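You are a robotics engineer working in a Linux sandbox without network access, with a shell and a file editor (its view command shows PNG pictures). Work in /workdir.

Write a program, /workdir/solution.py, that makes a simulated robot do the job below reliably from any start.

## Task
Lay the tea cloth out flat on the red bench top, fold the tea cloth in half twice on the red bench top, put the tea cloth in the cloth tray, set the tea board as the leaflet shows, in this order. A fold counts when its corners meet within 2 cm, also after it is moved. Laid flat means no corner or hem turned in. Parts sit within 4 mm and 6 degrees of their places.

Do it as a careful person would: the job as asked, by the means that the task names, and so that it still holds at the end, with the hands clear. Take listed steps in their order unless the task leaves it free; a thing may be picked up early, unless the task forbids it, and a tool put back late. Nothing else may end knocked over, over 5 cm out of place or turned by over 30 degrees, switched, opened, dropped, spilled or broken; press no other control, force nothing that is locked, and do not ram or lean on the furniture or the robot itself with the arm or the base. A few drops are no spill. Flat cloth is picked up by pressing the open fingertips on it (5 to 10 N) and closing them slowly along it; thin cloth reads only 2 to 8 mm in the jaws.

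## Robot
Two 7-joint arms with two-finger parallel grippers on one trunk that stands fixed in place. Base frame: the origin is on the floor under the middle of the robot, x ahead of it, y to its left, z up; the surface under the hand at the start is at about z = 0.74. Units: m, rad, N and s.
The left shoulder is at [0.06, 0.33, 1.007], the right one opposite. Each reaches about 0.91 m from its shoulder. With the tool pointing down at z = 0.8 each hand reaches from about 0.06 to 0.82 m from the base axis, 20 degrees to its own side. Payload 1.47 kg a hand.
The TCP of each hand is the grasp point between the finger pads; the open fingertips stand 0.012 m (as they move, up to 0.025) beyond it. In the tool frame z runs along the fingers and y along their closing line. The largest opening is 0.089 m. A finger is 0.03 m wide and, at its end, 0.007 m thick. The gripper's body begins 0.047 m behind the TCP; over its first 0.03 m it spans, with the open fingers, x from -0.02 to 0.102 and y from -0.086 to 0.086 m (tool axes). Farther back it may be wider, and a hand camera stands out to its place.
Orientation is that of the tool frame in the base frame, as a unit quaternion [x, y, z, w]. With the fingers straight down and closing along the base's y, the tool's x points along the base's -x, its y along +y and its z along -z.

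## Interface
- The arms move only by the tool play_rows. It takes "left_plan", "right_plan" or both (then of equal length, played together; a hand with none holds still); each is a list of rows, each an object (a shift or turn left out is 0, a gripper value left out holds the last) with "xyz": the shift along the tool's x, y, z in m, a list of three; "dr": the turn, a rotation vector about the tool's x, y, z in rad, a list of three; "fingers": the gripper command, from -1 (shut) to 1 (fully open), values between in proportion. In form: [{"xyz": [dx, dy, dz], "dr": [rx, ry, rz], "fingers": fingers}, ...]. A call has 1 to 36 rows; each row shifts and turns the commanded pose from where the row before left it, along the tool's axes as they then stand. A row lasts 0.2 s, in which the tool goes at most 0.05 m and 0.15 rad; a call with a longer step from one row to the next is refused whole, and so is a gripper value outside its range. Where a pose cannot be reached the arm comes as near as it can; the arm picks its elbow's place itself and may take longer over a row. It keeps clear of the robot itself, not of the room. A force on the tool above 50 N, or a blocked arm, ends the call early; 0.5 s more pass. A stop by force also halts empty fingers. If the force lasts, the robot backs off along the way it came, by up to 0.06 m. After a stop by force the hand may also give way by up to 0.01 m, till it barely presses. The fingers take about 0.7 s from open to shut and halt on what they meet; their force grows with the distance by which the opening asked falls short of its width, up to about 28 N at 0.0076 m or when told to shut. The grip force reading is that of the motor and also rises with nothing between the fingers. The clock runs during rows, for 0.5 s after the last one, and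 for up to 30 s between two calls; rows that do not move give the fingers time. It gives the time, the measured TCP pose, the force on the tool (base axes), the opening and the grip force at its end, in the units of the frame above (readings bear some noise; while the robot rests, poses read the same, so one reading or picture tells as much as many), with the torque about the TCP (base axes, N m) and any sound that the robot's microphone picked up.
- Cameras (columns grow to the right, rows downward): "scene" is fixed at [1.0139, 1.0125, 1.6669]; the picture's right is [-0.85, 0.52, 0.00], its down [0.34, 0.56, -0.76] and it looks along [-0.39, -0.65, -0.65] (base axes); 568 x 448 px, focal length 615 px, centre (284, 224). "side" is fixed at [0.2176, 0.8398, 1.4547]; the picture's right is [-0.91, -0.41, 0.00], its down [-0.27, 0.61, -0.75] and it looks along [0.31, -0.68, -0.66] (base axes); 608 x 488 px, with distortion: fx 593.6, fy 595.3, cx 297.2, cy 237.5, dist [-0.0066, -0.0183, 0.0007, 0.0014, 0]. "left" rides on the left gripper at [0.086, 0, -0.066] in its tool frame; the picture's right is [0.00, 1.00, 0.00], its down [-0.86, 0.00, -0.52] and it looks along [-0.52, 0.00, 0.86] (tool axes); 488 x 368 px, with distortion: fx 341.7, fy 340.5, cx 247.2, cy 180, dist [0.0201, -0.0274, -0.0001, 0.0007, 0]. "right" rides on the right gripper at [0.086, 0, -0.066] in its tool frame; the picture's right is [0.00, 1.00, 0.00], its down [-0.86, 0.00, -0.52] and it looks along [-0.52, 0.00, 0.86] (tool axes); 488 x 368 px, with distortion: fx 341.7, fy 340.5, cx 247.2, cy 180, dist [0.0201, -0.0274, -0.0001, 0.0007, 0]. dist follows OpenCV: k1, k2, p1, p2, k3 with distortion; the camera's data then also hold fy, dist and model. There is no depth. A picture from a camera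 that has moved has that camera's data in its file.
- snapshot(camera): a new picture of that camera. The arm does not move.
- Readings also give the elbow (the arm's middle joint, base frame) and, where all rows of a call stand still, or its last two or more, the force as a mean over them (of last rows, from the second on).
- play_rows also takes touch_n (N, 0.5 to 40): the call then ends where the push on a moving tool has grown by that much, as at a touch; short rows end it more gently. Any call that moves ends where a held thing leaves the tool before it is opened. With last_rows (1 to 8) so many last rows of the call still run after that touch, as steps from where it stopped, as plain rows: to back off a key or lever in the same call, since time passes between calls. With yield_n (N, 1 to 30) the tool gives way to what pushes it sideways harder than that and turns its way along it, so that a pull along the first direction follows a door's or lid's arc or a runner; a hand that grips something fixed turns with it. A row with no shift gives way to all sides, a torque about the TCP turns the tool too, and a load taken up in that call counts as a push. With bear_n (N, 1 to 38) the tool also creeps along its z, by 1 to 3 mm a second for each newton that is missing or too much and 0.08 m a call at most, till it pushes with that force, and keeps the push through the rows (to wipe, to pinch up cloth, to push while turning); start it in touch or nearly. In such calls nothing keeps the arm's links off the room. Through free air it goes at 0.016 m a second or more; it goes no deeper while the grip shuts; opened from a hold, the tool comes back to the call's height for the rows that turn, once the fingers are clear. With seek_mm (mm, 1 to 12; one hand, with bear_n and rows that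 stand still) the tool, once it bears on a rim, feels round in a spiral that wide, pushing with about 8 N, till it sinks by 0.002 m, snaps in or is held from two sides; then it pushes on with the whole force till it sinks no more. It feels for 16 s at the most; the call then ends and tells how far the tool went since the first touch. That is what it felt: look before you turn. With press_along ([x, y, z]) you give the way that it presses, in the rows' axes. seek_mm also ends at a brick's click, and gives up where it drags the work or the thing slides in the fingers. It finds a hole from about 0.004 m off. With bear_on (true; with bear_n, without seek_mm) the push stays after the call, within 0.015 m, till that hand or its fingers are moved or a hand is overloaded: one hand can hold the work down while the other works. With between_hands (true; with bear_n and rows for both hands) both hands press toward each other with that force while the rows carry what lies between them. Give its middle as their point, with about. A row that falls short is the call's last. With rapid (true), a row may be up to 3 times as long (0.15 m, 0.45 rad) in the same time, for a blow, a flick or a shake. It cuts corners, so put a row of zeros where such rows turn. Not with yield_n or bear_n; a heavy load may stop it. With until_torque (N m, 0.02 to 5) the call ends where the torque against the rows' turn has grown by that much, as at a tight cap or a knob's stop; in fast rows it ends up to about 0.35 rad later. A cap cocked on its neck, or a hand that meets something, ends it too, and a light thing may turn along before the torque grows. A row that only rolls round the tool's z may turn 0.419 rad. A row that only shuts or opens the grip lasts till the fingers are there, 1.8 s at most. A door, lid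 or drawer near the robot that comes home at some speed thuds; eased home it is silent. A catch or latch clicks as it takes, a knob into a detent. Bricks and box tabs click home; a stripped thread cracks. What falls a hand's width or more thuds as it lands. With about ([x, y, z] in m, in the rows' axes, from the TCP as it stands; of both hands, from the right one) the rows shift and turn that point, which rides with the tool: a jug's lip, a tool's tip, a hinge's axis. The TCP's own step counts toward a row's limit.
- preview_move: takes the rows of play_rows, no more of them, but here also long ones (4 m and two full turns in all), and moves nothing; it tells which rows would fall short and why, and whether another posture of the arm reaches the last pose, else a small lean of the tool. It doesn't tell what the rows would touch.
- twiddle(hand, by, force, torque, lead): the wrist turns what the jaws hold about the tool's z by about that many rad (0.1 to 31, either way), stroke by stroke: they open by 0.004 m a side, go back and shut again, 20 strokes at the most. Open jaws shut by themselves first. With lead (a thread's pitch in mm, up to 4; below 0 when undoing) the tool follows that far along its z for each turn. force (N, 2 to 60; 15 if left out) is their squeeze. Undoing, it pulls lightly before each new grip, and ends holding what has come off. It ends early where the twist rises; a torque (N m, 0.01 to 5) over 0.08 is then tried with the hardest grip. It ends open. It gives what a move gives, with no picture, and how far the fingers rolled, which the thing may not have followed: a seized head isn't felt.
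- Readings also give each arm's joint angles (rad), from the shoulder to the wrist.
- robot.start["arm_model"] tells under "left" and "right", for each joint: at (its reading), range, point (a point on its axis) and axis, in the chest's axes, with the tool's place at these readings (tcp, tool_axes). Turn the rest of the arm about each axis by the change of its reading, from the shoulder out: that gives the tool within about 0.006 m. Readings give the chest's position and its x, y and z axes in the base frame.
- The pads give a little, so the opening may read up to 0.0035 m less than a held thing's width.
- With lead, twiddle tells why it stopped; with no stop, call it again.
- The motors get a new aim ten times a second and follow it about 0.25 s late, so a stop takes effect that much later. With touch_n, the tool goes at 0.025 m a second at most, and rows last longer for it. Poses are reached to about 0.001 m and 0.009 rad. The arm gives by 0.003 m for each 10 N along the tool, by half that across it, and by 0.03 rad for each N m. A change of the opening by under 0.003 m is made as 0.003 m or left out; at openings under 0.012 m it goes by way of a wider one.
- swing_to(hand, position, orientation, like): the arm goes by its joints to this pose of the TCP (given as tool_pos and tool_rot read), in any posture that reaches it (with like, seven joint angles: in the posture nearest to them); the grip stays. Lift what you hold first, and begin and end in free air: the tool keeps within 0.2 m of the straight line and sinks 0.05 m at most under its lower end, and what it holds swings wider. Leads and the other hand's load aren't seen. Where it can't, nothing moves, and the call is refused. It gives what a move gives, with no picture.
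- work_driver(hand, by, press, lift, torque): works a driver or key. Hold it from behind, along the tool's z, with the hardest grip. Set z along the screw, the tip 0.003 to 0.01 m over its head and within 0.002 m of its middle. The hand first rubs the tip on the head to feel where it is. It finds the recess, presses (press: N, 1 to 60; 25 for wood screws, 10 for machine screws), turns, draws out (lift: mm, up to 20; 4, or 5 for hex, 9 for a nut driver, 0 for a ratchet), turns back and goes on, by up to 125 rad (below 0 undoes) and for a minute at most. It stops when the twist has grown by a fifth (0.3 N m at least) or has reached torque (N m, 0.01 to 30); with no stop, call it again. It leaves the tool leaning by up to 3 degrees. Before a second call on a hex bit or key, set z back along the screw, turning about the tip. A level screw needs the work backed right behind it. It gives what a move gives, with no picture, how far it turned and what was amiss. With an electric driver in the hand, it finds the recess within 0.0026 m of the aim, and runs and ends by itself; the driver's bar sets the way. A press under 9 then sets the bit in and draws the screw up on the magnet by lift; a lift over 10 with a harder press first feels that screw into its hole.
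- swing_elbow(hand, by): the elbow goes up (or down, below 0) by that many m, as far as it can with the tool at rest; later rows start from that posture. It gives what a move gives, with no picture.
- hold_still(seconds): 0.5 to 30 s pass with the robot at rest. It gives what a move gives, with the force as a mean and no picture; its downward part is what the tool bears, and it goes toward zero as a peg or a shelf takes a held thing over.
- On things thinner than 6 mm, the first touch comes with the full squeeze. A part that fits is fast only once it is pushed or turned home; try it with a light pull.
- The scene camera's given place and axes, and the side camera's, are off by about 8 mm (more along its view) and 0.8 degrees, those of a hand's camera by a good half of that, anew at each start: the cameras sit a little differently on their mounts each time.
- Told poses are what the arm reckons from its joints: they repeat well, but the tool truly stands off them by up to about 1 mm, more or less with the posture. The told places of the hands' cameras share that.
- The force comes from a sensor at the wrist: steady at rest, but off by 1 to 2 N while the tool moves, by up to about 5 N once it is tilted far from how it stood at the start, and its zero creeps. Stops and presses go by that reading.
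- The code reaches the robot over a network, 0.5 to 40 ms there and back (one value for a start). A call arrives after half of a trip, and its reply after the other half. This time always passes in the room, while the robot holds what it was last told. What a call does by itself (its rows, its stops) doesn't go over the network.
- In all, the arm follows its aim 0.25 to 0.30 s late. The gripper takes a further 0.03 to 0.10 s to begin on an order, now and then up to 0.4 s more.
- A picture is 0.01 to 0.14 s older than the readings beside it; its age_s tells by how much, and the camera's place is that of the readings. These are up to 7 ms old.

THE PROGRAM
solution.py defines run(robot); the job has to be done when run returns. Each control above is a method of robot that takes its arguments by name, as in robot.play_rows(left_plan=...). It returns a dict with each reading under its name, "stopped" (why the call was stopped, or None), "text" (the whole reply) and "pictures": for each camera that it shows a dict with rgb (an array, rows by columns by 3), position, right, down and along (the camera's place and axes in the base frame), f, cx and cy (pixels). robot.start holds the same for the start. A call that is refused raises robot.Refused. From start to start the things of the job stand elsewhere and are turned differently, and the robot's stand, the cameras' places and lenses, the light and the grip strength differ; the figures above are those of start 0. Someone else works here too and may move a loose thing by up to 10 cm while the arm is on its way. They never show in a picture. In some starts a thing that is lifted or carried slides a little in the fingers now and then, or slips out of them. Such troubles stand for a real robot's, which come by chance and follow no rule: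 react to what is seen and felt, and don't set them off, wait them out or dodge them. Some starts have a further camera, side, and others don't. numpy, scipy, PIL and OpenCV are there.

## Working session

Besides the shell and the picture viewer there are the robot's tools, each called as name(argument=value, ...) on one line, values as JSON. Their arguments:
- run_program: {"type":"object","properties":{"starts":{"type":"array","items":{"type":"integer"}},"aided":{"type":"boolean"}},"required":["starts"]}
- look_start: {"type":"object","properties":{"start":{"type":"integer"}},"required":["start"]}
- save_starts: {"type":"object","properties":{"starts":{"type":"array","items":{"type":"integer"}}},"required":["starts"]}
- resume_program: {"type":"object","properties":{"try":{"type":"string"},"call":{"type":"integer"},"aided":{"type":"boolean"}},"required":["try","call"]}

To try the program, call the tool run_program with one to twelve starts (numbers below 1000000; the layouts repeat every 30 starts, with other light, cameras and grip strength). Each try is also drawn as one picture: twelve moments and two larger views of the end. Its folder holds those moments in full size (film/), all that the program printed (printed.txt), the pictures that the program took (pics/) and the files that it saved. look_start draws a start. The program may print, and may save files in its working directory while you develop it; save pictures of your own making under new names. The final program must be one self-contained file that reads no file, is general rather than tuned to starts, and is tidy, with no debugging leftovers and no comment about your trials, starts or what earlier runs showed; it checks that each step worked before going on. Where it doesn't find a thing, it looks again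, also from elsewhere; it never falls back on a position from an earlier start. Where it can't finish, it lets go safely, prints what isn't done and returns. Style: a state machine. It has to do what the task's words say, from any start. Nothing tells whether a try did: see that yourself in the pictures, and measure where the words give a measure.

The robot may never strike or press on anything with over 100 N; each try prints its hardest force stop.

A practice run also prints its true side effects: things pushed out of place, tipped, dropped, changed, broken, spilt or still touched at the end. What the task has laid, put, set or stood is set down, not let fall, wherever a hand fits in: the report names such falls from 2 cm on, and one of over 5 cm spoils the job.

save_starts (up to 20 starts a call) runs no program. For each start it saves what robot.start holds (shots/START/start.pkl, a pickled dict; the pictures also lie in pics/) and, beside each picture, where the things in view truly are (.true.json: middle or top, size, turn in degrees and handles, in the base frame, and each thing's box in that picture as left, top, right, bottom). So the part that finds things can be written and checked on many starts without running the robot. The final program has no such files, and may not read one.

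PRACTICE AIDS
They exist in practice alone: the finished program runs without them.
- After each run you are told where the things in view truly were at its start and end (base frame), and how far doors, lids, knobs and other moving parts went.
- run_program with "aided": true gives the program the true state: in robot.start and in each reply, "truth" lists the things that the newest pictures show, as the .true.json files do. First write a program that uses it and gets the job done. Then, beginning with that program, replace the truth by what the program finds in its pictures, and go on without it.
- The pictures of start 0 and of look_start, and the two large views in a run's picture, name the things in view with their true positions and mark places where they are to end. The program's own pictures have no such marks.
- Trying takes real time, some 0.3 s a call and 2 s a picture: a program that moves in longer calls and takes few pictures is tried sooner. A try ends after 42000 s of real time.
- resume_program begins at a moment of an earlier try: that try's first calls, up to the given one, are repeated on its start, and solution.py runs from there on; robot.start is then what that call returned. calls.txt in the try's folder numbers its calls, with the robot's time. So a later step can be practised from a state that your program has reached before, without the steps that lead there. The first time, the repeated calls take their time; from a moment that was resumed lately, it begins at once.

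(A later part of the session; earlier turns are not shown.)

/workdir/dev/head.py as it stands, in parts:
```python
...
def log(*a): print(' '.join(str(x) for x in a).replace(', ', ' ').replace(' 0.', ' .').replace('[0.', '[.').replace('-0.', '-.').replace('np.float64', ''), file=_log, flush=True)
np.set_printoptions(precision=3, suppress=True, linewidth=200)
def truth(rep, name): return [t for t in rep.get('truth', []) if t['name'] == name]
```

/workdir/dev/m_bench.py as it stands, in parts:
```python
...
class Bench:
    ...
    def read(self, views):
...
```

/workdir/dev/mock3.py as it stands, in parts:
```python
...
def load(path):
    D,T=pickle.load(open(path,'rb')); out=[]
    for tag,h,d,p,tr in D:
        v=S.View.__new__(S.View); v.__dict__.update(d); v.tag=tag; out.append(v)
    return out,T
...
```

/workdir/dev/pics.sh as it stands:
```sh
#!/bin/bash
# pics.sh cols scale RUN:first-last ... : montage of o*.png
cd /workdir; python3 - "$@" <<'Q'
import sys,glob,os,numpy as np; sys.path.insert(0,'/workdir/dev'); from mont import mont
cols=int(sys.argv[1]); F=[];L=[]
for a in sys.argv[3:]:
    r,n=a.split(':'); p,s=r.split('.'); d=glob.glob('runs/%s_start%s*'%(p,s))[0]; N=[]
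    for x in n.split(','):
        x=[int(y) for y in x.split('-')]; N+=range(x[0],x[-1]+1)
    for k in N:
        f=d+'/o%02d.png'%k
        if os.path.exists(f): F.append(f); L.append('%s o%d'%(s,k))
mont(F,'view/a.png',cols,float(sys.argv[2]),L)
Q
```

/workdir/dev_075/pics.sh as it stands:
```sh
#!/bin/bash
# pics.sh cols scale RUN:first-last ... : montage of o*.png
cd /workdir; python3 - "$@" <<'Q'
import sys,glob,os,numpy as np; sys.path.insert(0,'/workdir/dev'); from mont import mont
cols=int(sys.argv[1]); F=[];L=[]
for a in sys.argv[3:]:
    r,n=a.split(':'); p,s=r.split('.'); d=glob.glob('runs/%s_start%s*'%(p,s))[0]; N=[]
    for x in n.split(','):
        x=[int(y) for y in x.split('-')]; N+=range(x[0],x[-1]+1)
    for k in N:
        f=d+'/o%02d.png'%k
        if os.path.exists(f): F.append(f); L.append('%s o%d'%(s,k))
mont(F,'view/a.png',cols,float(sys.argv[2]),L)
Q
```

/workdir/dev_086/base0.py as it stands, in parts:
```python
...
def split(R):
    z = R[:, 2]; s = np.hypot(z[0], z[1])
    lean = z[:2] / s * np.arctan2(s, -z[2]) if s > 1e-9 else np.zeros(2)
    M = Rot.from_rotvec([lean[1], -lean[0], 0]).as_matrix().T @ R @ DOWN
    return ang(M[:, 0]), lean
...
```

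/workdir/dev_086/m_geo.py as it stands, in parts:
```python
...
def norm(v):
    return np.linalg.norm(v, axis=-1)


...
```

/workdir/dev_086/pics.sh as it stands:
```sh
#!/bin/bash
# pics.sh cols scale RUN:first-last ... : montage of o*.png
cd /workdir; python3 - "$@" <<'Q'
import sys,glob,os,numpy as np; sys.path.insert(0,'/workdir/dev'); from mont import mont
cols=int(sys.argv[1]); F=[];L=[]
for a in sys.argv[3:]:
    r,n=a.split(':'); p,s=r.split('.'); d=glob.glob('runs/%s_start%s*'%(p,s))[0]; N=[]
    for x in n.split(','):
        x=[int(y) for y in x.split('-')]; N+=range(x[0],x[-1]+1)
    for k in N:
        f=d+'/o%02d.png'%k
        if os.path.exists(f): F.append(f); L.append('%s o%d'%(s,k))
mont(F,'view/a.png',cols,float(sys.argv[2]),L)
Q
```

View /workdir/view/a.png

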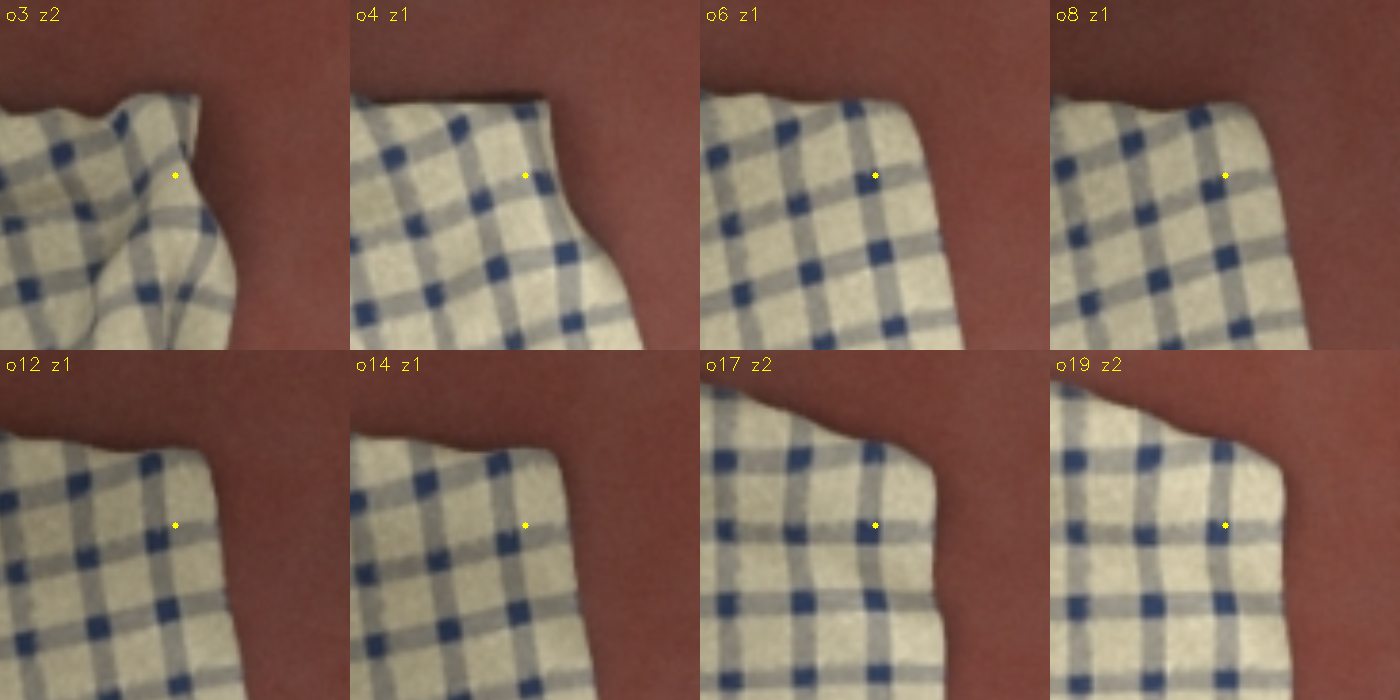

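```bash
cd /workdir; cat > /tmp/ff.py <<'Q'
import glob,re,pickle,numpy as np
np.set_printoptions(precision=0,suppress=True,linewidth=200)
for d in sorted(glob.glob('runs/07[5-9]_*')+glob.glob('runs/08*')):
    try: L=open(d+'/log.txt').read().split('\n')
    except: continue
    for i,l in enumerate(L):
        if l.startswith('> fold'):
            pre=[x for x in L[:i] if ' sides ' in x]
            if not pre: continue
            post=[]
            for x in L[i+1:]:
                if x.startswith('>') and x.split()[1] not in('stow','judge_tray'): break
                if ' sides ' in x: post.append(int(x.split()[0][1:]))
            out=[]
            for k in [int(pre[-1].split()[0][1:])]+post:
                try: t=pickle.load(open(d+'/sight%02d.pkl'%k,'rb'))[2][0]
                except: continue
                C=np.array(t['own_corners'])*1000; D=np.linalg.norm(C[:,None]-C[None],axis=-1)
                if not out: out.append('%.2f sides %s z %s %s'%(t['lies_open'],np.linalg.norm(C-np.roll(C,1,0),axis=1),C[:,2]-740,re.search(r'cuts \[.*?\] dent \d+',pre[-1])[0]))
                elif D.max()>200 and t['lies_open']>.4:
                    o=np.argsort(C[:,1]); out.append('R%.0f L%.0f'%(D[o[0],o[1]],D[o[2],o[3]]))
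                else: out.append('<%.0f>'%D.max())
            print(d[5:8],d[-3:],' | '.join(out))
Q
python3 /tmp/ff.py; grep -n "self.fold\b\|def choose_zone" -A3 dev/m_bench.py | head -60
```

```text
075 180 0.98 sides [291. 291. 294. 295.] z [3. 1. 1. 1.] cuts [7 5 1 4] dent 3 | R1 L6 | R8 L5 | <22> | <22> | <28>
075 181 0.99 sides [293. 291. 294. 296.] z [1. 1. 5. 8.] cuts [7 2 4 4] dent 2 | R5 L4 | R12 L4 | <24> | <24> | <13>
075 182 1.00 sides [295. 296. 295. 294.] z [1. 1. 1. 1.] cuts [4 4 5 5] dent 3 | R6 L2 | R6 L2 | <14> | <14> | <10>
075 185 0.99 sides [291. 290. 295. 294.] z [6. 1. 1. 4.] cuts [3 4 5 4] dent 3 | R9 L3 | R8 L3 | <165>
075 185 0.99 sides [295. 290. 294. 294.] z [10.  5.  1.  1.] cuts [4 4 7 5] dent 3 | R3 L12 | R4 L11 | <25> | <25> | <18>
075 195 1.00 sides [297. 297. 293. 295.] z [ 5. 10.  2.  3.] cuts [2 2 5 2] dent 2 | R10 L8 | R17 L7 | <14> | <14> | <14>
075 198 0.98 sides [293. 288. 292. 297.] z [ 5. 14.  1.  1.] cuts [ 3  5 -7  4] dent 4
075 199 0.98 sides [288. 293. 296. 296.] z [ 1.  1.  1. 12.] cuts [1 6 3 3] dent 3 | R4 L4
075 206 0.98 sides [294. 288. 291. 289.] z [17.  4.  2.  4.] cuts [5 5 3 5] dent 2 | R7 L5 | R9 L5 | <149>
076 217 0.99 sides [293. 291. 296. 295.] z [2. 6. 1. 1.] cuts [3 4 8 7] dent 3 | R5 L4 | R6 L3 | <12> | <12> | <13>
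076 218 0.99 sides [291. 294. 296. 296.] z [1. 3. 3. 1.] cuts [9 2 3 2] dent 2 | R5 L4
076 220 0.99 sides [297. 295. 292. 294.] z [3. 1. 1. 1.] cuts [6 5 5 3] dent 2 | R2 L6 | R21 L5 | <22> | <22> | <20>
076 223 0.98 sides [289. 293. 296. 295.] z [ 3.  1.  1. 11.] cuts [5 2 2 8] dent 3 | R7 L13 | R7 L12 | <20> | <20> | <107>
076 223 0.98 sides [294. 295. 294. 294.] z [1. 1. 1. 8.] cuts [5 2 6 5] dent 3 | R6 L5 | R6 L5 | <15>
076 224 0.99 sides [296. 294. 296. 291.] z [1. 2. 2. 1.] cuts [4 2 6 5] dent 3 | R5 L6 | R9 L5 | <11> | <11>
076 227 0.98 sides [292. 294. 294. 294.] z [1. 1. 3. 8.] cuts [4 2 4 5] dent 3 | R6 L3 | R11 L3 | <177>
083 241 0.96 sides [283. 289. 290. 287.] z [12.  1.  5.  9.] cuts [10  7  8  8] dent 3 | R2 L11 | R5 L12 | <22> | <22> | <17>
083 250 0.99 sides [295. 293. 292. 293.] z [1. 2. 1. 2.] cuts [2 7 2 3] dent 2 | R5 L4 | R14 L3 | <7> | <7> | <23>
083 251 0.97 sides [294. 290. 286. 296.] z [3. 9. 1. 4.] cuts [6 3 4 2] dent 3 | R12 L7 | R22 L7 | <39> | <39> | <43>
083 255 1.00 sides [296. 297. 296. 294.] z [1. 1. 1. 6.] cuts [5 3 7 6] dent 3 | R2 L3 | R2 L2 | <19> | <19> | <24>
083 261 0.98 sides [295. 294. 287. 297.] z [4. 1. 1. 5.] cuts [0 4 6 4] dent 6 | R2 L8 | R2 L7 | <15> | <15> | <18>
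087 270 0.98 sides [294. 294. 294. 294.] z [1. 8. 1. 2.] cuts [4 5 7 2] dent 3 | R2 L7
087 273 0.97 sides [293. 286. 288. 294.] z [ 4. 19.  1.  2.] cuts [6 7 4 4] dent 3 | R4 L17 | R12 L17 | <13> | <13>
087 276 0.99 sides [298. 293. 296. 291.] z [6. 1. 1. 1.] cuts [4 5 4 2] dent 3 | R2 L8 | R2 L6 | <10> | <10> | <12>
087 278 1.00 sides [295. 293. 295. 296.] z [4. 1. 1. 5.] cuts [5 1 6 1] dent 2 | R3 L3 | R9 L4 | <10> | <10> | <196>
087 283 1.00 sides [298. 293. 295. 296.] z [4. 1. 4. 1.] cuts [5 4 4 2] dent 2 | R5 L5 | R8 L6 | <19> | <19> | <24>
087 284 0.97 sides [294. 289. 284. 287.] z [ 1. 13.  6. 11.] cuts [8 3 1 5] dent 4 | R2 L15 | R7 L15 | <15> | <15> | <35>
087 287 0.98 sides [295. 288. 291. 293.] z [5. 1. 1. 1.] cuts [4 6 4 5] dent 3 | R3 L5 | R2 L5 | <11> | <11> | <41>
087 288 0.97 sides [294. 292. 294. 290.] z [4. 5. 1. 1.] cuts [5 3 6 4] dent 4 | R5 L28 | R9 L23 | <31> | <31> | <22>
087 290 0.99 sides [298. 292. 292. 295.] z [1. 1. 1. 6.] cuts [6 5 3 2] dent 3 | R5 L2 | R6 L2 | <9> | <9> | <12>
088 255 1.00 sides [296. 297. 296. 294.] z [1. 1. 1. 6.] cuts [3 4 5 7] dent 2 | R2 L2 | R9 L2 | <22> | <22> | <30>
246:    def choose_zone(self):
247-        """Picks the work place for the cloth, and the place of its first fold."""
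248-        cells, free = MAP.points(), self.open_cells(MAP, False)
249-        costs = 8 * np.maximum(0.2 - MAP.cell * ndimage.distance_transform_cdt(free, "chessboard"), 0)
--
259:        self.fold = np.array([max(self.near + 0.16, min(self.far - 0.2, 0.47)), self.zone[1]])
260-
261-    def out_of_way(self, points):
262-        """How far points are from where the cloth and the hands need room."""
--
264:        boxes = (Box(self.zone, 0, np.array([0.49, 0.53])), Box(self.fold - [0.035, 0.25], 0, np.array([0.24, 0.2])),
265-                 Box((heap + self.zone) / 2, angle_of(heap - self.zone), np.array([norm(heap - self.zone), 0.28])))
266-        return np.min([box.distance(points) for box in boxes], axis=0)
267-
```

```bash
cd /workdir; sed -n '/^class Bench/,$p' dev/m_bench.py
```

```text
class Bench:
    """What is known of the bench top and the things on it."""

    def __init__(self, arms):
        self.arms = arms
        self.board = self.tray = self.leaflet = self.zone = self.heap = None
        self.loose, self.seated = [], {}
        self.surveys = 0

    def survey(self):
        """Looks over the whole bench with both hands' cameras; if parts are missing, once more from other places."""
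        arms, views = self.arms, []
        for _ in range(2):
            aside = np.array([(0, 0), (0.05, 0.07), (-0.02, 0.12)][self.surveys % 3])
            self.surveys += 1
            for ys, xs in (((0.32, -0.3), (0.36, 0.53, 0.7)), ((0.64, 0.02), (0.7, 0.53, 0.36))):
                for x in xs:
                    arms.move({hand: view_pose(above(aside + [x, y], 0), 0.5, PI, hand=hand) for hand, y in zip(HANDS, ys)}, width=OPEN)
                    views += [arms.view(hand) for hand in HANDS]
            if self.outline(views)[1][0] < -0.58:
                for x in (0.38, 0.66):
                    arms.move({"right": view_pose(above([x, -0.56], 0), 0.5, PI, hand="right")})
                    views.append(arms.view("right"))
            self.read(views)
            arms.rest["right"] = pose_at("right", [0.49, max(self.ends[0] - 0.04, -0.55), 1.08], PI)
            arms.park(HANDS)
            dbg(log, "survey", len(self.loose), len(self.seated))
            if len(self.loose) + len(self.seated) >= len(SEATS):
                return

    def outline(self, views):
        """The bench's near edge, and its ends."""
        bare = largest(ndimage.binary_opening(colour_maps(views)[1] > 0.6, iterations=2))
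        rows, columns = np.flatnonzero(bare.sum(1) > 60), np.flatnonzero(bare.sum(0) > 25)
        if not len(rows) or not len(columns):
            raise Trouble("the bench is not in view")
        return MAP.low[0] + MAP.cell * rows[0], MAP.low[1] + MAP.cell * columns[[0, -1]]

    def read(self, views):
        cells = MAP.points()
        seen, bare, board, tray = colour_maps(views)
        self.near, self.ends = self.outline(views)
        self.top = (cells[..., 0] >= self.near) & (cells[..., 1] >= self.ends[0]) & (cells[..., 1] <= self.ends[1])
        taken = self.top & (bare < 0.6)
        found = find_box(board * self.top, BOARD_SIZE, 0.25), find_box(tray * self.top, TRAY_SIZE, 0.25) or self.tray
        if None in found:
            raise Trouble("the board or the tray is not in view")
        self.take_board(found[0])
        self.tray = found[1]
        taken &= (self.board.distance(cells) > 0.012) & (self.tray.distance(cells) > 0.012)
        self.leaflet = find_box(taken * np.where(seen > 0, 1.0, 0.5), LEAFLET_SIZE, 0.35) or Box(np.array([2.0, 0]), 0, LEAFLET_SIZE)
        taken &= self.leaflet.distance(cells) > 0.012
        self.loose = []
        for part in sorted((part for view in views for part in find_parts(view)), key=lambda part: part.doubt):
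            if (part.doubt < 7 and self.near - 0.02 < part.at[0] < 0.87
                    and self.leaflet.distance(part.at) > 0 and self.board.distance(part.at) > 0
                    and all(norm(part.at - other.at) > 0.035 for other in self.loose)
                    and sum(other.kind is part.kind for other in self.loose) < part.kind.count):
                self.loose.append(part)
                taken &= norm(cells - part.at) > part.kind.radius + 0.008
        self.clutter = ndimage.binary_opening(taken & (seen > 0), iterations=2)
        self.heap = largest(self.clutter & (cells[..., 0] < 0.86))

    def heap_middle(self):
        """The middle of the largest thing that is none of those known, or None."""
        return MAP.points()[self.heap].mean(0) if self.heap.sum() * MAP.cell ** 2 > 0.004 else None

    def open_cells(self, grid, parts=True):
        """The cells of the bench top on which nothing known stands."""
        cells = grid.points()
        free = self.inset(cells) > 0.004
        for box in (self.board, self.tray, self.leaflet):
            free &= box.distance(cells) > 0.008
        for part in self.loose if parts else ():
            free &= norm(cells - part.at) > part.kind.radius + 0.012
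        return free

    def choose_zone(self):
        """Picks the work place for the cloth, and the place of its first fold."""
        cells, free = MAP.points(), self.open_cells(MAP, False)
        costs = 8 * np.maximum(0.2 - MAP.cell * ndimage.distance_transform_cdt(free, "chessboard"), 0)
        costs += 3 * np.maximum(0.24 - self.leaflet.distance(cells), 0) + norm((cells - [0.48, 0]) * [0.6, 1])
        costs += 3 * np.maximum(cells[..., 1] - 0.08, 0)
        for hand in HANDS:
            costs += 4 * np.maximum(reach(hand, cells + [0.15, SIDE[hand] * 0.06]) - 0.71, 0)
        for part in self.loose:
            costs += 0.03 * (abs(cells - part.at).max(-1) < 0.25)
        self.zone = cells[np.unravel_index(np.argmin(costs), costs.shape)]
        ahead = ~free & (abs(cells[..., 1] - self.zone[1]) < 0.16) & (cells[..., 0] > self.zone[0])
        self.far = cells[ahead][:, 0].min(initial=1.0)
        self.fold = np.array([max(self.near + 0.16, min(self.far - 0.2, 0.47)), self.zone[1]])

    def out_of_way(self, points):
        """How far points are from where the cloth and the hands need room."""
        heap = self.zone if self.heap_middle() is None else self.heap_middle()
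        boxes = (Box(self.zone, 0, np.array([0.49, 0.53])), Box(self.fold - [0.035, 0.25], 0, np.array([0.24, 0.2])),
                 Box((heap + self.zone) / 2, angle_of(heap - self.zone), np.array([norm(heap - self.zone), 0.28])))
        return np.min([box.distance(points) for box in boxes], axis=0)

    def find_tray(self):
        self.arms.move({"left": view_pose(above(self.tray.centre - [0.03, 0], 0), 0.45, PI, hand="left")}, width=OPEN)
        tray = find_box(colour_maps([self.arms.view("left")])[3] * self.top, TRAY_SIZE, 0.25)
        if tray is None:
            raise Trouble("the tray is not where it was")
        self.tray = tray

    def surroundings(self, points, skip=()):
        """The level distance from points to each thing on the bench, and the things' heights."""
        parts = [part for part in self.loose + list(self.seated.values()) if part not in skip]
        discs = [[*part.at, part.kind.radius, part.base + part.kind.rim + 0.008 * (part.kind is LID)] for part in parts]
        discs += [[*part.at, LID.width / 2, part.base + LID.height] for part in parts if part.kind is LID]
        discs += [[*cell, 0.014, 0.06 if cell[0] < 0.85 else 0.15] for cell in MAP.points()[::4, ::4][self.clutter[::4, ::4]]]
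        discs = np.array(discs + [[2, 0, 0, 0]])
        points = np.asarray(points)[..., :2]
        boxes = [(self.board, BOARD_TOP), (self.tray, TRAY_TOP)] + [
            (self.leaflet._replace(size=LEAFLET_SIZE * [1, 1 - low]), LEAFLET_TOP * (low + 0.25)) for low in (0, 0.25, 0.5, 0.75)]
        distances = np.concatenate([norm(points[..., None, :] - discs[:, :2]) - discs[:, 2],
                                    np.stack([box.distance(points) for box, _ in boxes], -1)], -1)
        return distances, np.r_[discs[:, 3], [height for _, height in boxes]]

    def gaps(self, poses, width, skip=()):
        """The room that a hand has at each pose."""
        shape = hand_shape(width)
        centres = placed(poses, shape)
        distances, heights = self.surroundings(centres, skip)
        return (np.hypot(np.maximum(distances, 0), np.maximum(centres[..., 2:] - BENCH_Z - heights, 0)).min(-1) - shape[:, 3]).min(-1)

    def inset(self, points):
        """How far points are within the edges of the bench top."""
        return np.minimum(points[..., 0] - self.near, np.minimum(points[..., 1] - self.ends[0], self.ends[1] - points[..., 1]))

    def take_board(self, box):
        """Keeps a newly seen place of the board, the same way round as before."""
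        flip = self.board is not None and np.cos(box.yaw - self.board.yaw) < 0
        self.board = box._replace(yaw=wrap(box.yaw + PI * flip))
        for seat, part in self.seated.items():
            part.at = self.place_of(seat)

    def place_of(self, seat):
        return self.board.place(RECESSES[seat.recess, :2])

    def board_pose(self, height, turn=0.0, tilt=0.28):
        """A pose with the left camera over the board, so that it sees none of its sides."""
        yaw = easy_yaw("left", self.board.centre) + turn
        pose = np.r_[0, 0, 0, yaw, -tilt * heading(yaw)]
        pose[:3] = above(self.board.centre - 0.05 * heading(yaw), BOARD_TOP + height) - rotation(pose) @ CAMERA_AT
        return pose

    def calibrate(self):
        """Finds how the left camera sits on its mount, and which way round the board lies."""
        arms, views = self.arms, []
        for height, turn, tilt in ((0.4, 0, 0.3), (0.4, 1.5, 0.4), (0.22, 1.5, 0.2), (0.22, 0, 0.2), (0.22, -1.5, 0.2), (0.4, -1.5, 0.4)):
            arms.move({"left": self.board_pose(height, turn, tilt)}, width=OPEN)
            views.append(arms.view("left"))
        arms.park(["left"])
        board, arms.mounts["left"] = fit_board(views, self.board, np.zeros(6), True)
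        self.board = max((board, board._replace(yaw=wrap(board.yaw + PI))), key=lambda box: recess_darkness(views[0], box).sum())
```

```bash
cd /workdir; grep -A26 "^> fold" runs/087_start270/log.txt | cut -c1-150; grep -h "   side |\|   ridge | l" runs/087_*/log.txt runs/083_*/log.txt | awk '{print $1,$(NF)}' | tr '\n' ' '; dev/pics.sh 4 0.9 087.270:18-21 087.276:8-10 087.288:18-20 087.278:8 087.283:8
```

```text
> fold call 451 t 907.6 wall 1706
   held | l [.58  .121 .745] w0.0024 | r [ .589 -.15   .746] w0.0024 
  o18 sides [148 299 150 287] area .507 cuts [ 3  5 10  2] dent 5 true (0.5 array([298   7 296   2]) array([297 297]))
loose [[ .35  -.148]
 [ .347  .15 ]] off [[-1.061 -.71 ]
 [-4.241  2.837]]
   ridge | l [ .459 -.062  .765] w0.0024 
raised max2d 297 max3d 297 [[-9 148 1] [-1 148 1] [7 -149 1] [4 -148 5]] top .827
   side | r [ .434 -.12   .762] w0.002 
raised max2d 297 max3d 297 [[-14 147 1] [-6 147 1] [8 -149 1] [10 -145 3]] top .826
   side | r [ .434 -.121  .758] w0.002 
raised max2d 297 max3d 297 [[-14 147 1] [-6 147 1] [10 -149 1] [11 -144 4]] top .826
   side | r [ .434 -.12   .767] w0.0004 
TROUBLE the short side was not taken whole [ .456 -.044  .813] [ .435 -.185  .784] call 494
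straighten left [ .374 -.215 -.871] [.421 .58  1.081]
> judge call 503 t 1002.2 wall 2240
  o22 sides [198 126 229 149] area .317 cuts [8 7 3 0] dent 30 true (0.31 array([151   5 111  49]) array([116 147]))
> slide_heap call 507 t 1011.6 wall 2248
slide [ .038 -.114] .11987634186235425
   pressed | l [.484 .103 .748] w0.0296 stopped in row 11 (l
   drawn | l [ .524 -.011  .746] w0.0296 
> judge call 514 t 1030.3 wall 2306
  o23 sides [205 169 242 128] area .316 cuts [ 7  5  3 -3] dent 45 true (0.32 array([164   6 115  65]) array([120 158]))
> draw_hem call 518 t 1039.2 wall 2313
pairs [['3/86' '0/2'] ['2/31' '0/2'] ['1/97' '3/86']]
draw cost .79
   pressed | l [.625 .043 .744] w0.014 | r [ .451 -.074  .745] w0.014 stopped in row 12 (r
ridge w0.0024 side w0.002 side w0.002 side w0.0004 ridge w0.0023 side w0.0027 ridge w0.0025 side w0.0028 ridge w0.0025 side w0.0027 ridge w0.0015 ridge w0.0 ridge w0.0023 side w0.0028 ridge w0.0 ridge w0.0023 side w0.0023 ridge w0.0 ridge w0.0024 side w0.0024 ridge w0.0024 side w0.0024 ridge w0.002 side w0.0025 ridge w0.0025 side w0.0025 ridge w0.0041 ridge w0.0 ridge w0.0 ridge w0.0024 side w0.0028 ridge w0.0 ridge w0.0 ridge w0.0025 side w0.0025 ridge w0.0 ridge w0.0024 side w0.0028 ridge w0.0008 ridge w0.0024 side w0.0028 ridge w0.0023 ridge w0.0004 ridge w0.0 
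```

View /workdir/view/a.png

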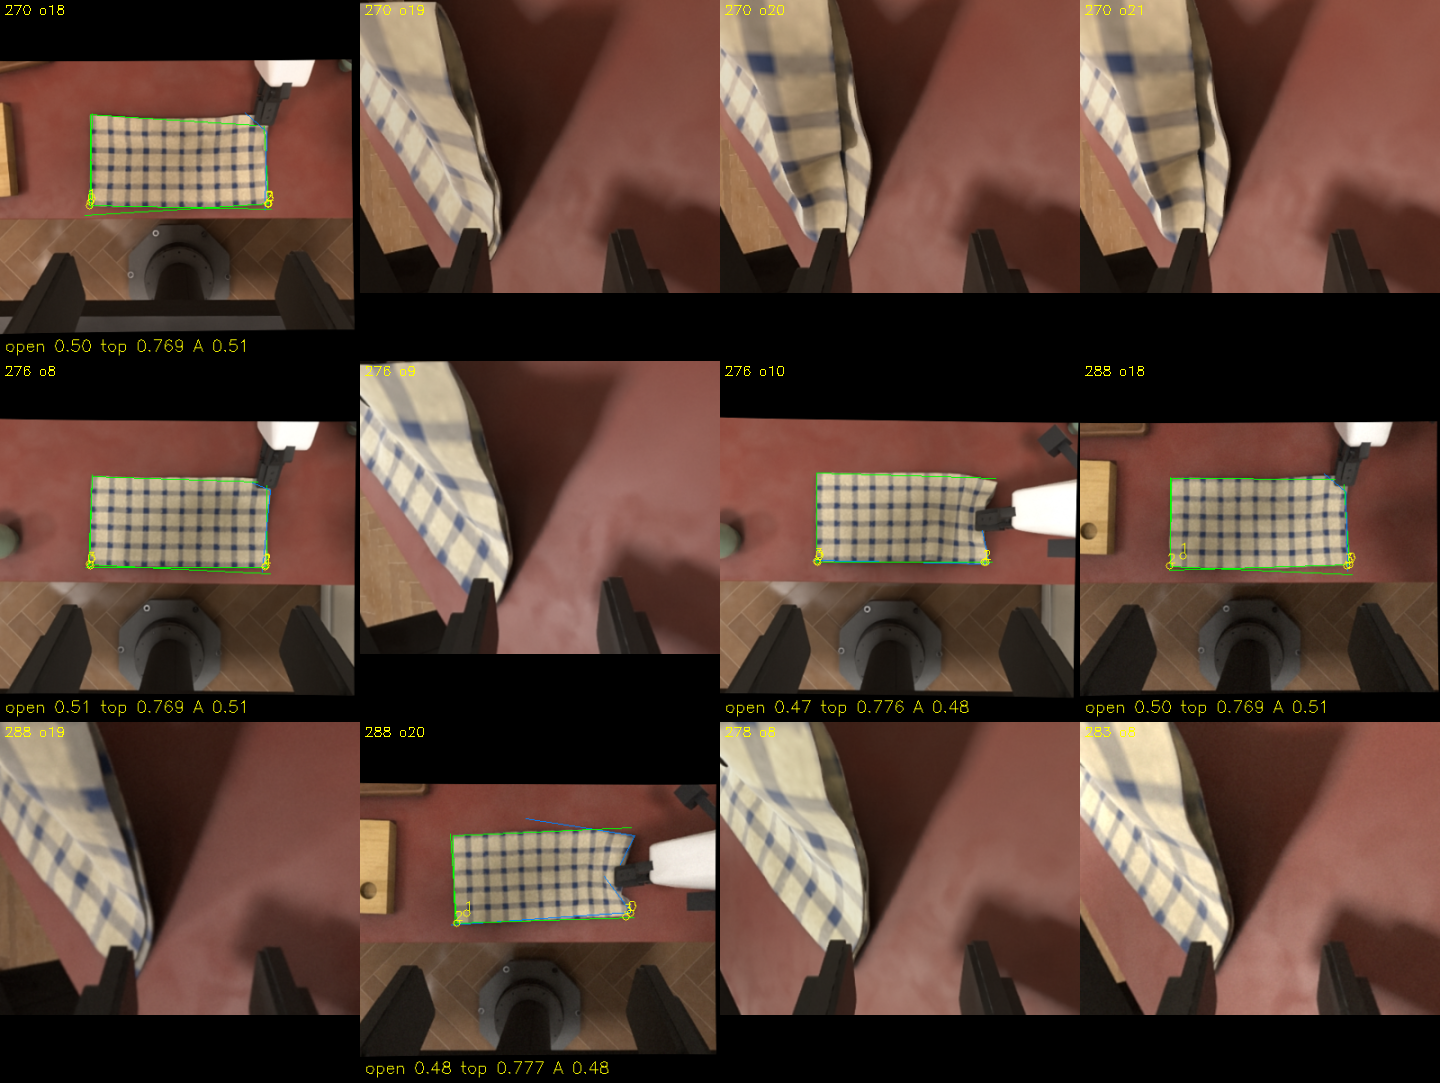

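```bash
cd /workdir; cat > /tmp/sw.py <<'Q'
import glob,re,numpy as np
for d in sorted(glob.glob('runs/07[5-9]_*')+glob.glob('runs/08*')):
    try: L=open(d+'/log.txt').read().split('\n')
    except: continue
    for i,l in enumerate(L):
        if l.startswith('> fold'):
            out=[]
            for x in L[i+1:]:
                if x.startswith('>') and x.split()[1] not in('stow','judge_tray'): break
                if x.startswith('   ridge') or x.startswith('   side |') or x.startswith('   edge |'): out.append(x.split()[0][0]+x.split()[-1][3:])
                elif x.startswith('chord'): out.append(x)
                elif x.startswith('      max2d') and not any('[[' in o for o in out): out.append(x.split('max3d')[1].split('top')[0])
                elif x.startswith('TROUB'): out.append(x[:40])
            print(d[5:8],d[-3:],' '.join(out))
Q
python3 /tmp/sw.py
```

```text
075 180 r0024 s0024 chord .06274453557224409 depth .01870358929630168 length .29065179899275567  22 [[4 4 3] [-3 0 5] [-6 -11 7] [6 7 2]] 
075 181 r0023 s0023 chord .06495769621381595 depth .0201801332535112 length .2887427968656998  24 [[-8 -3 8] [6 5 2] [8 7 1] [-6 -9 12]] 
075 182 r0025 s0025 chord .06553617387617502 depth .015374456428335567 length .2864356781313198  14 [[2 3 1] [-2 -8 9] [-3 1 8] [2 5 2]] 
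075 185 r0024 s002 chord .06415547200739882 depth .0226345434882626 length .29335031183943183 TROUBLE the folds are not clean [.347 .0
075 185 r0024 s0024 chord .06900753820822886 depth .008513308267094639 length .2788431436829029  25 [[3 9 1] [1 6 4] [-2 1 4] [-3 -15 5]] 
075 195 r0025 s0029 chord .062266698152453566 depth .020417665732955288 length .2930464460792891  14 [[4 1 3] [-3 4 1] [-6 -6 6] [6 0 1]] 
075 198 TROUBLE the left hand fell short [.566 . TROUBLE in let_go the left hand fell sho TROUBLE in let_go the left hand fell sho TROUBLE in let_go the left hand fell sho
075 199 r0024 s0016 s0012 s0 TROUBLE the short side was not taken who
075 206 r0024 s0024 chord .0584547744599446 depth .01882862182328081 length .28971613765622384 TROUBLE the folds are not clean [ .343 -
076 217 r0024 s0028 chord .06696574196553026 depth .0322106937621485 length .2940037097736877  12 [[-1 -4 5] [1 7 3] [-1 3 5] [0 -5 3]] 
076 218 r0024 s0021 s0015 s0 TROUBLE the short side was not taken who
076 220 r0024 s0024 chord .058583224324331 depth .02217297819856502 length .2868375577303946  22 [[4 6 1] [3 5 4] [-4 -3 15] [-4 -7 17]] 
076 223 r0025 s0025 chord .06909447683256548 depth .013513658225174294 length .27671114694008875  20 [[-1 4 8] [-1 -13 5] [2 7 2] [-2 4 7]] 
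076 223 r0025 s0022 s0025 chord .07293908112717802 depth .015905754231756816 length .2774266527508239  15 [[-1 4 3] [-2 2 4] [2 3 8] [2 -8 12]] 
076 224 r0025 s0095 chord .06558550096248905 depth .03509401832164083 length .2992513694278729  11 [[-3 3 9] [-1 -5 9] [4 -1 1] [-1 2 1]]  TROUBLE the pinch holds no cloth [.413 .
076 227 r0024 s0124 chord .061958911899622646 depth .027630072346184448 length .2912748708380068 TROUBLE the folds are not clean [.354 .1
083 241 r0025 s0025 chord .064 depth .013 length .277  22 [[-3 -9 18] [-1 2 16] [2 1 5] [2 5 1]]  e0065
083 250 r0024 s0028 chord .070 depth .014 length .277  7 [[0 -1 2] [-2 1 4] [-1 2 6] [2 -2 1]]  e0084
083 251 r0025 s0025 chord .068 depth .033 length .293  39 [[-7 10 6] [19 -19 4] [-11 -3 4] [-3 12 1]]  e0076
083 255 r0024 s0028 chord .064 depth .020 length .284  19 [[2 -4 1] [1 -3 3] [-1 8 14] [-3 -2 19]]  e0076
083 261 r0024 s0028 chord .069 depth .030 length .293  15 [[0 -5 4] [0 9 8] [-2 -2 11] [3 -2 1]]  e0076
087 270 r0024 s002 s002 s0004 TROUBLE the short side was not taken who
087 273 r0023 s0027 chord .061 depth .019 length .283  13 [[1 3 1] [3 0 3] [-1 5 4] [-3 -7 8]]  e007 TROUBLE the left hand fell short [.678 .
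087 276 r0025 s0028 chord .075 depth .027 length .288  10 [[-2 -2 4] [1 6 4] [0 -3 7] [0 -1 1]]  e0081
087 278 r0025 s0027 chord .070 depth .024 length .286  10 [[-2 -1 1] [-1 -2 3] [1 6 7] [0 -4 10]]  e0092
087 283 r0023 s0028 chord .068 depth .020 length .282  19 [[-3 -8 3] [3 10 1] [0 4 10] [-1 -7 1]]  e0076
087 284 r0023 s0023 chord .068 depth .025 length .283  15 [[1 8 11] [-1 0 8] [2 0 1] [-1 -7 13]]  e0076
087 287 r0024 s0024 chord .072 depth .021 length .282  11 [[-1 -4 3] [0 7 2] [-2 -2 7] [2 -3 1]]  e0068
087 288 r0024 s0024 chord .060 depth .026 length .291  31 [[-10 -2 10] [18 -11 1] [2 8 2] [-9 4 4]]  e0069
087 290 r002 s0025 chord .069 depth .024 length .288  9 [[0 0 3] [1 5 4] [-1 -3 7] [0 -1 1]]  e0073
088 255 r0024 s0028 chord .066 depth .013 length .274  22 [[2 -6 1] [0 -5 3] [0 11 15] [-2 -1 19]]  e0076
```

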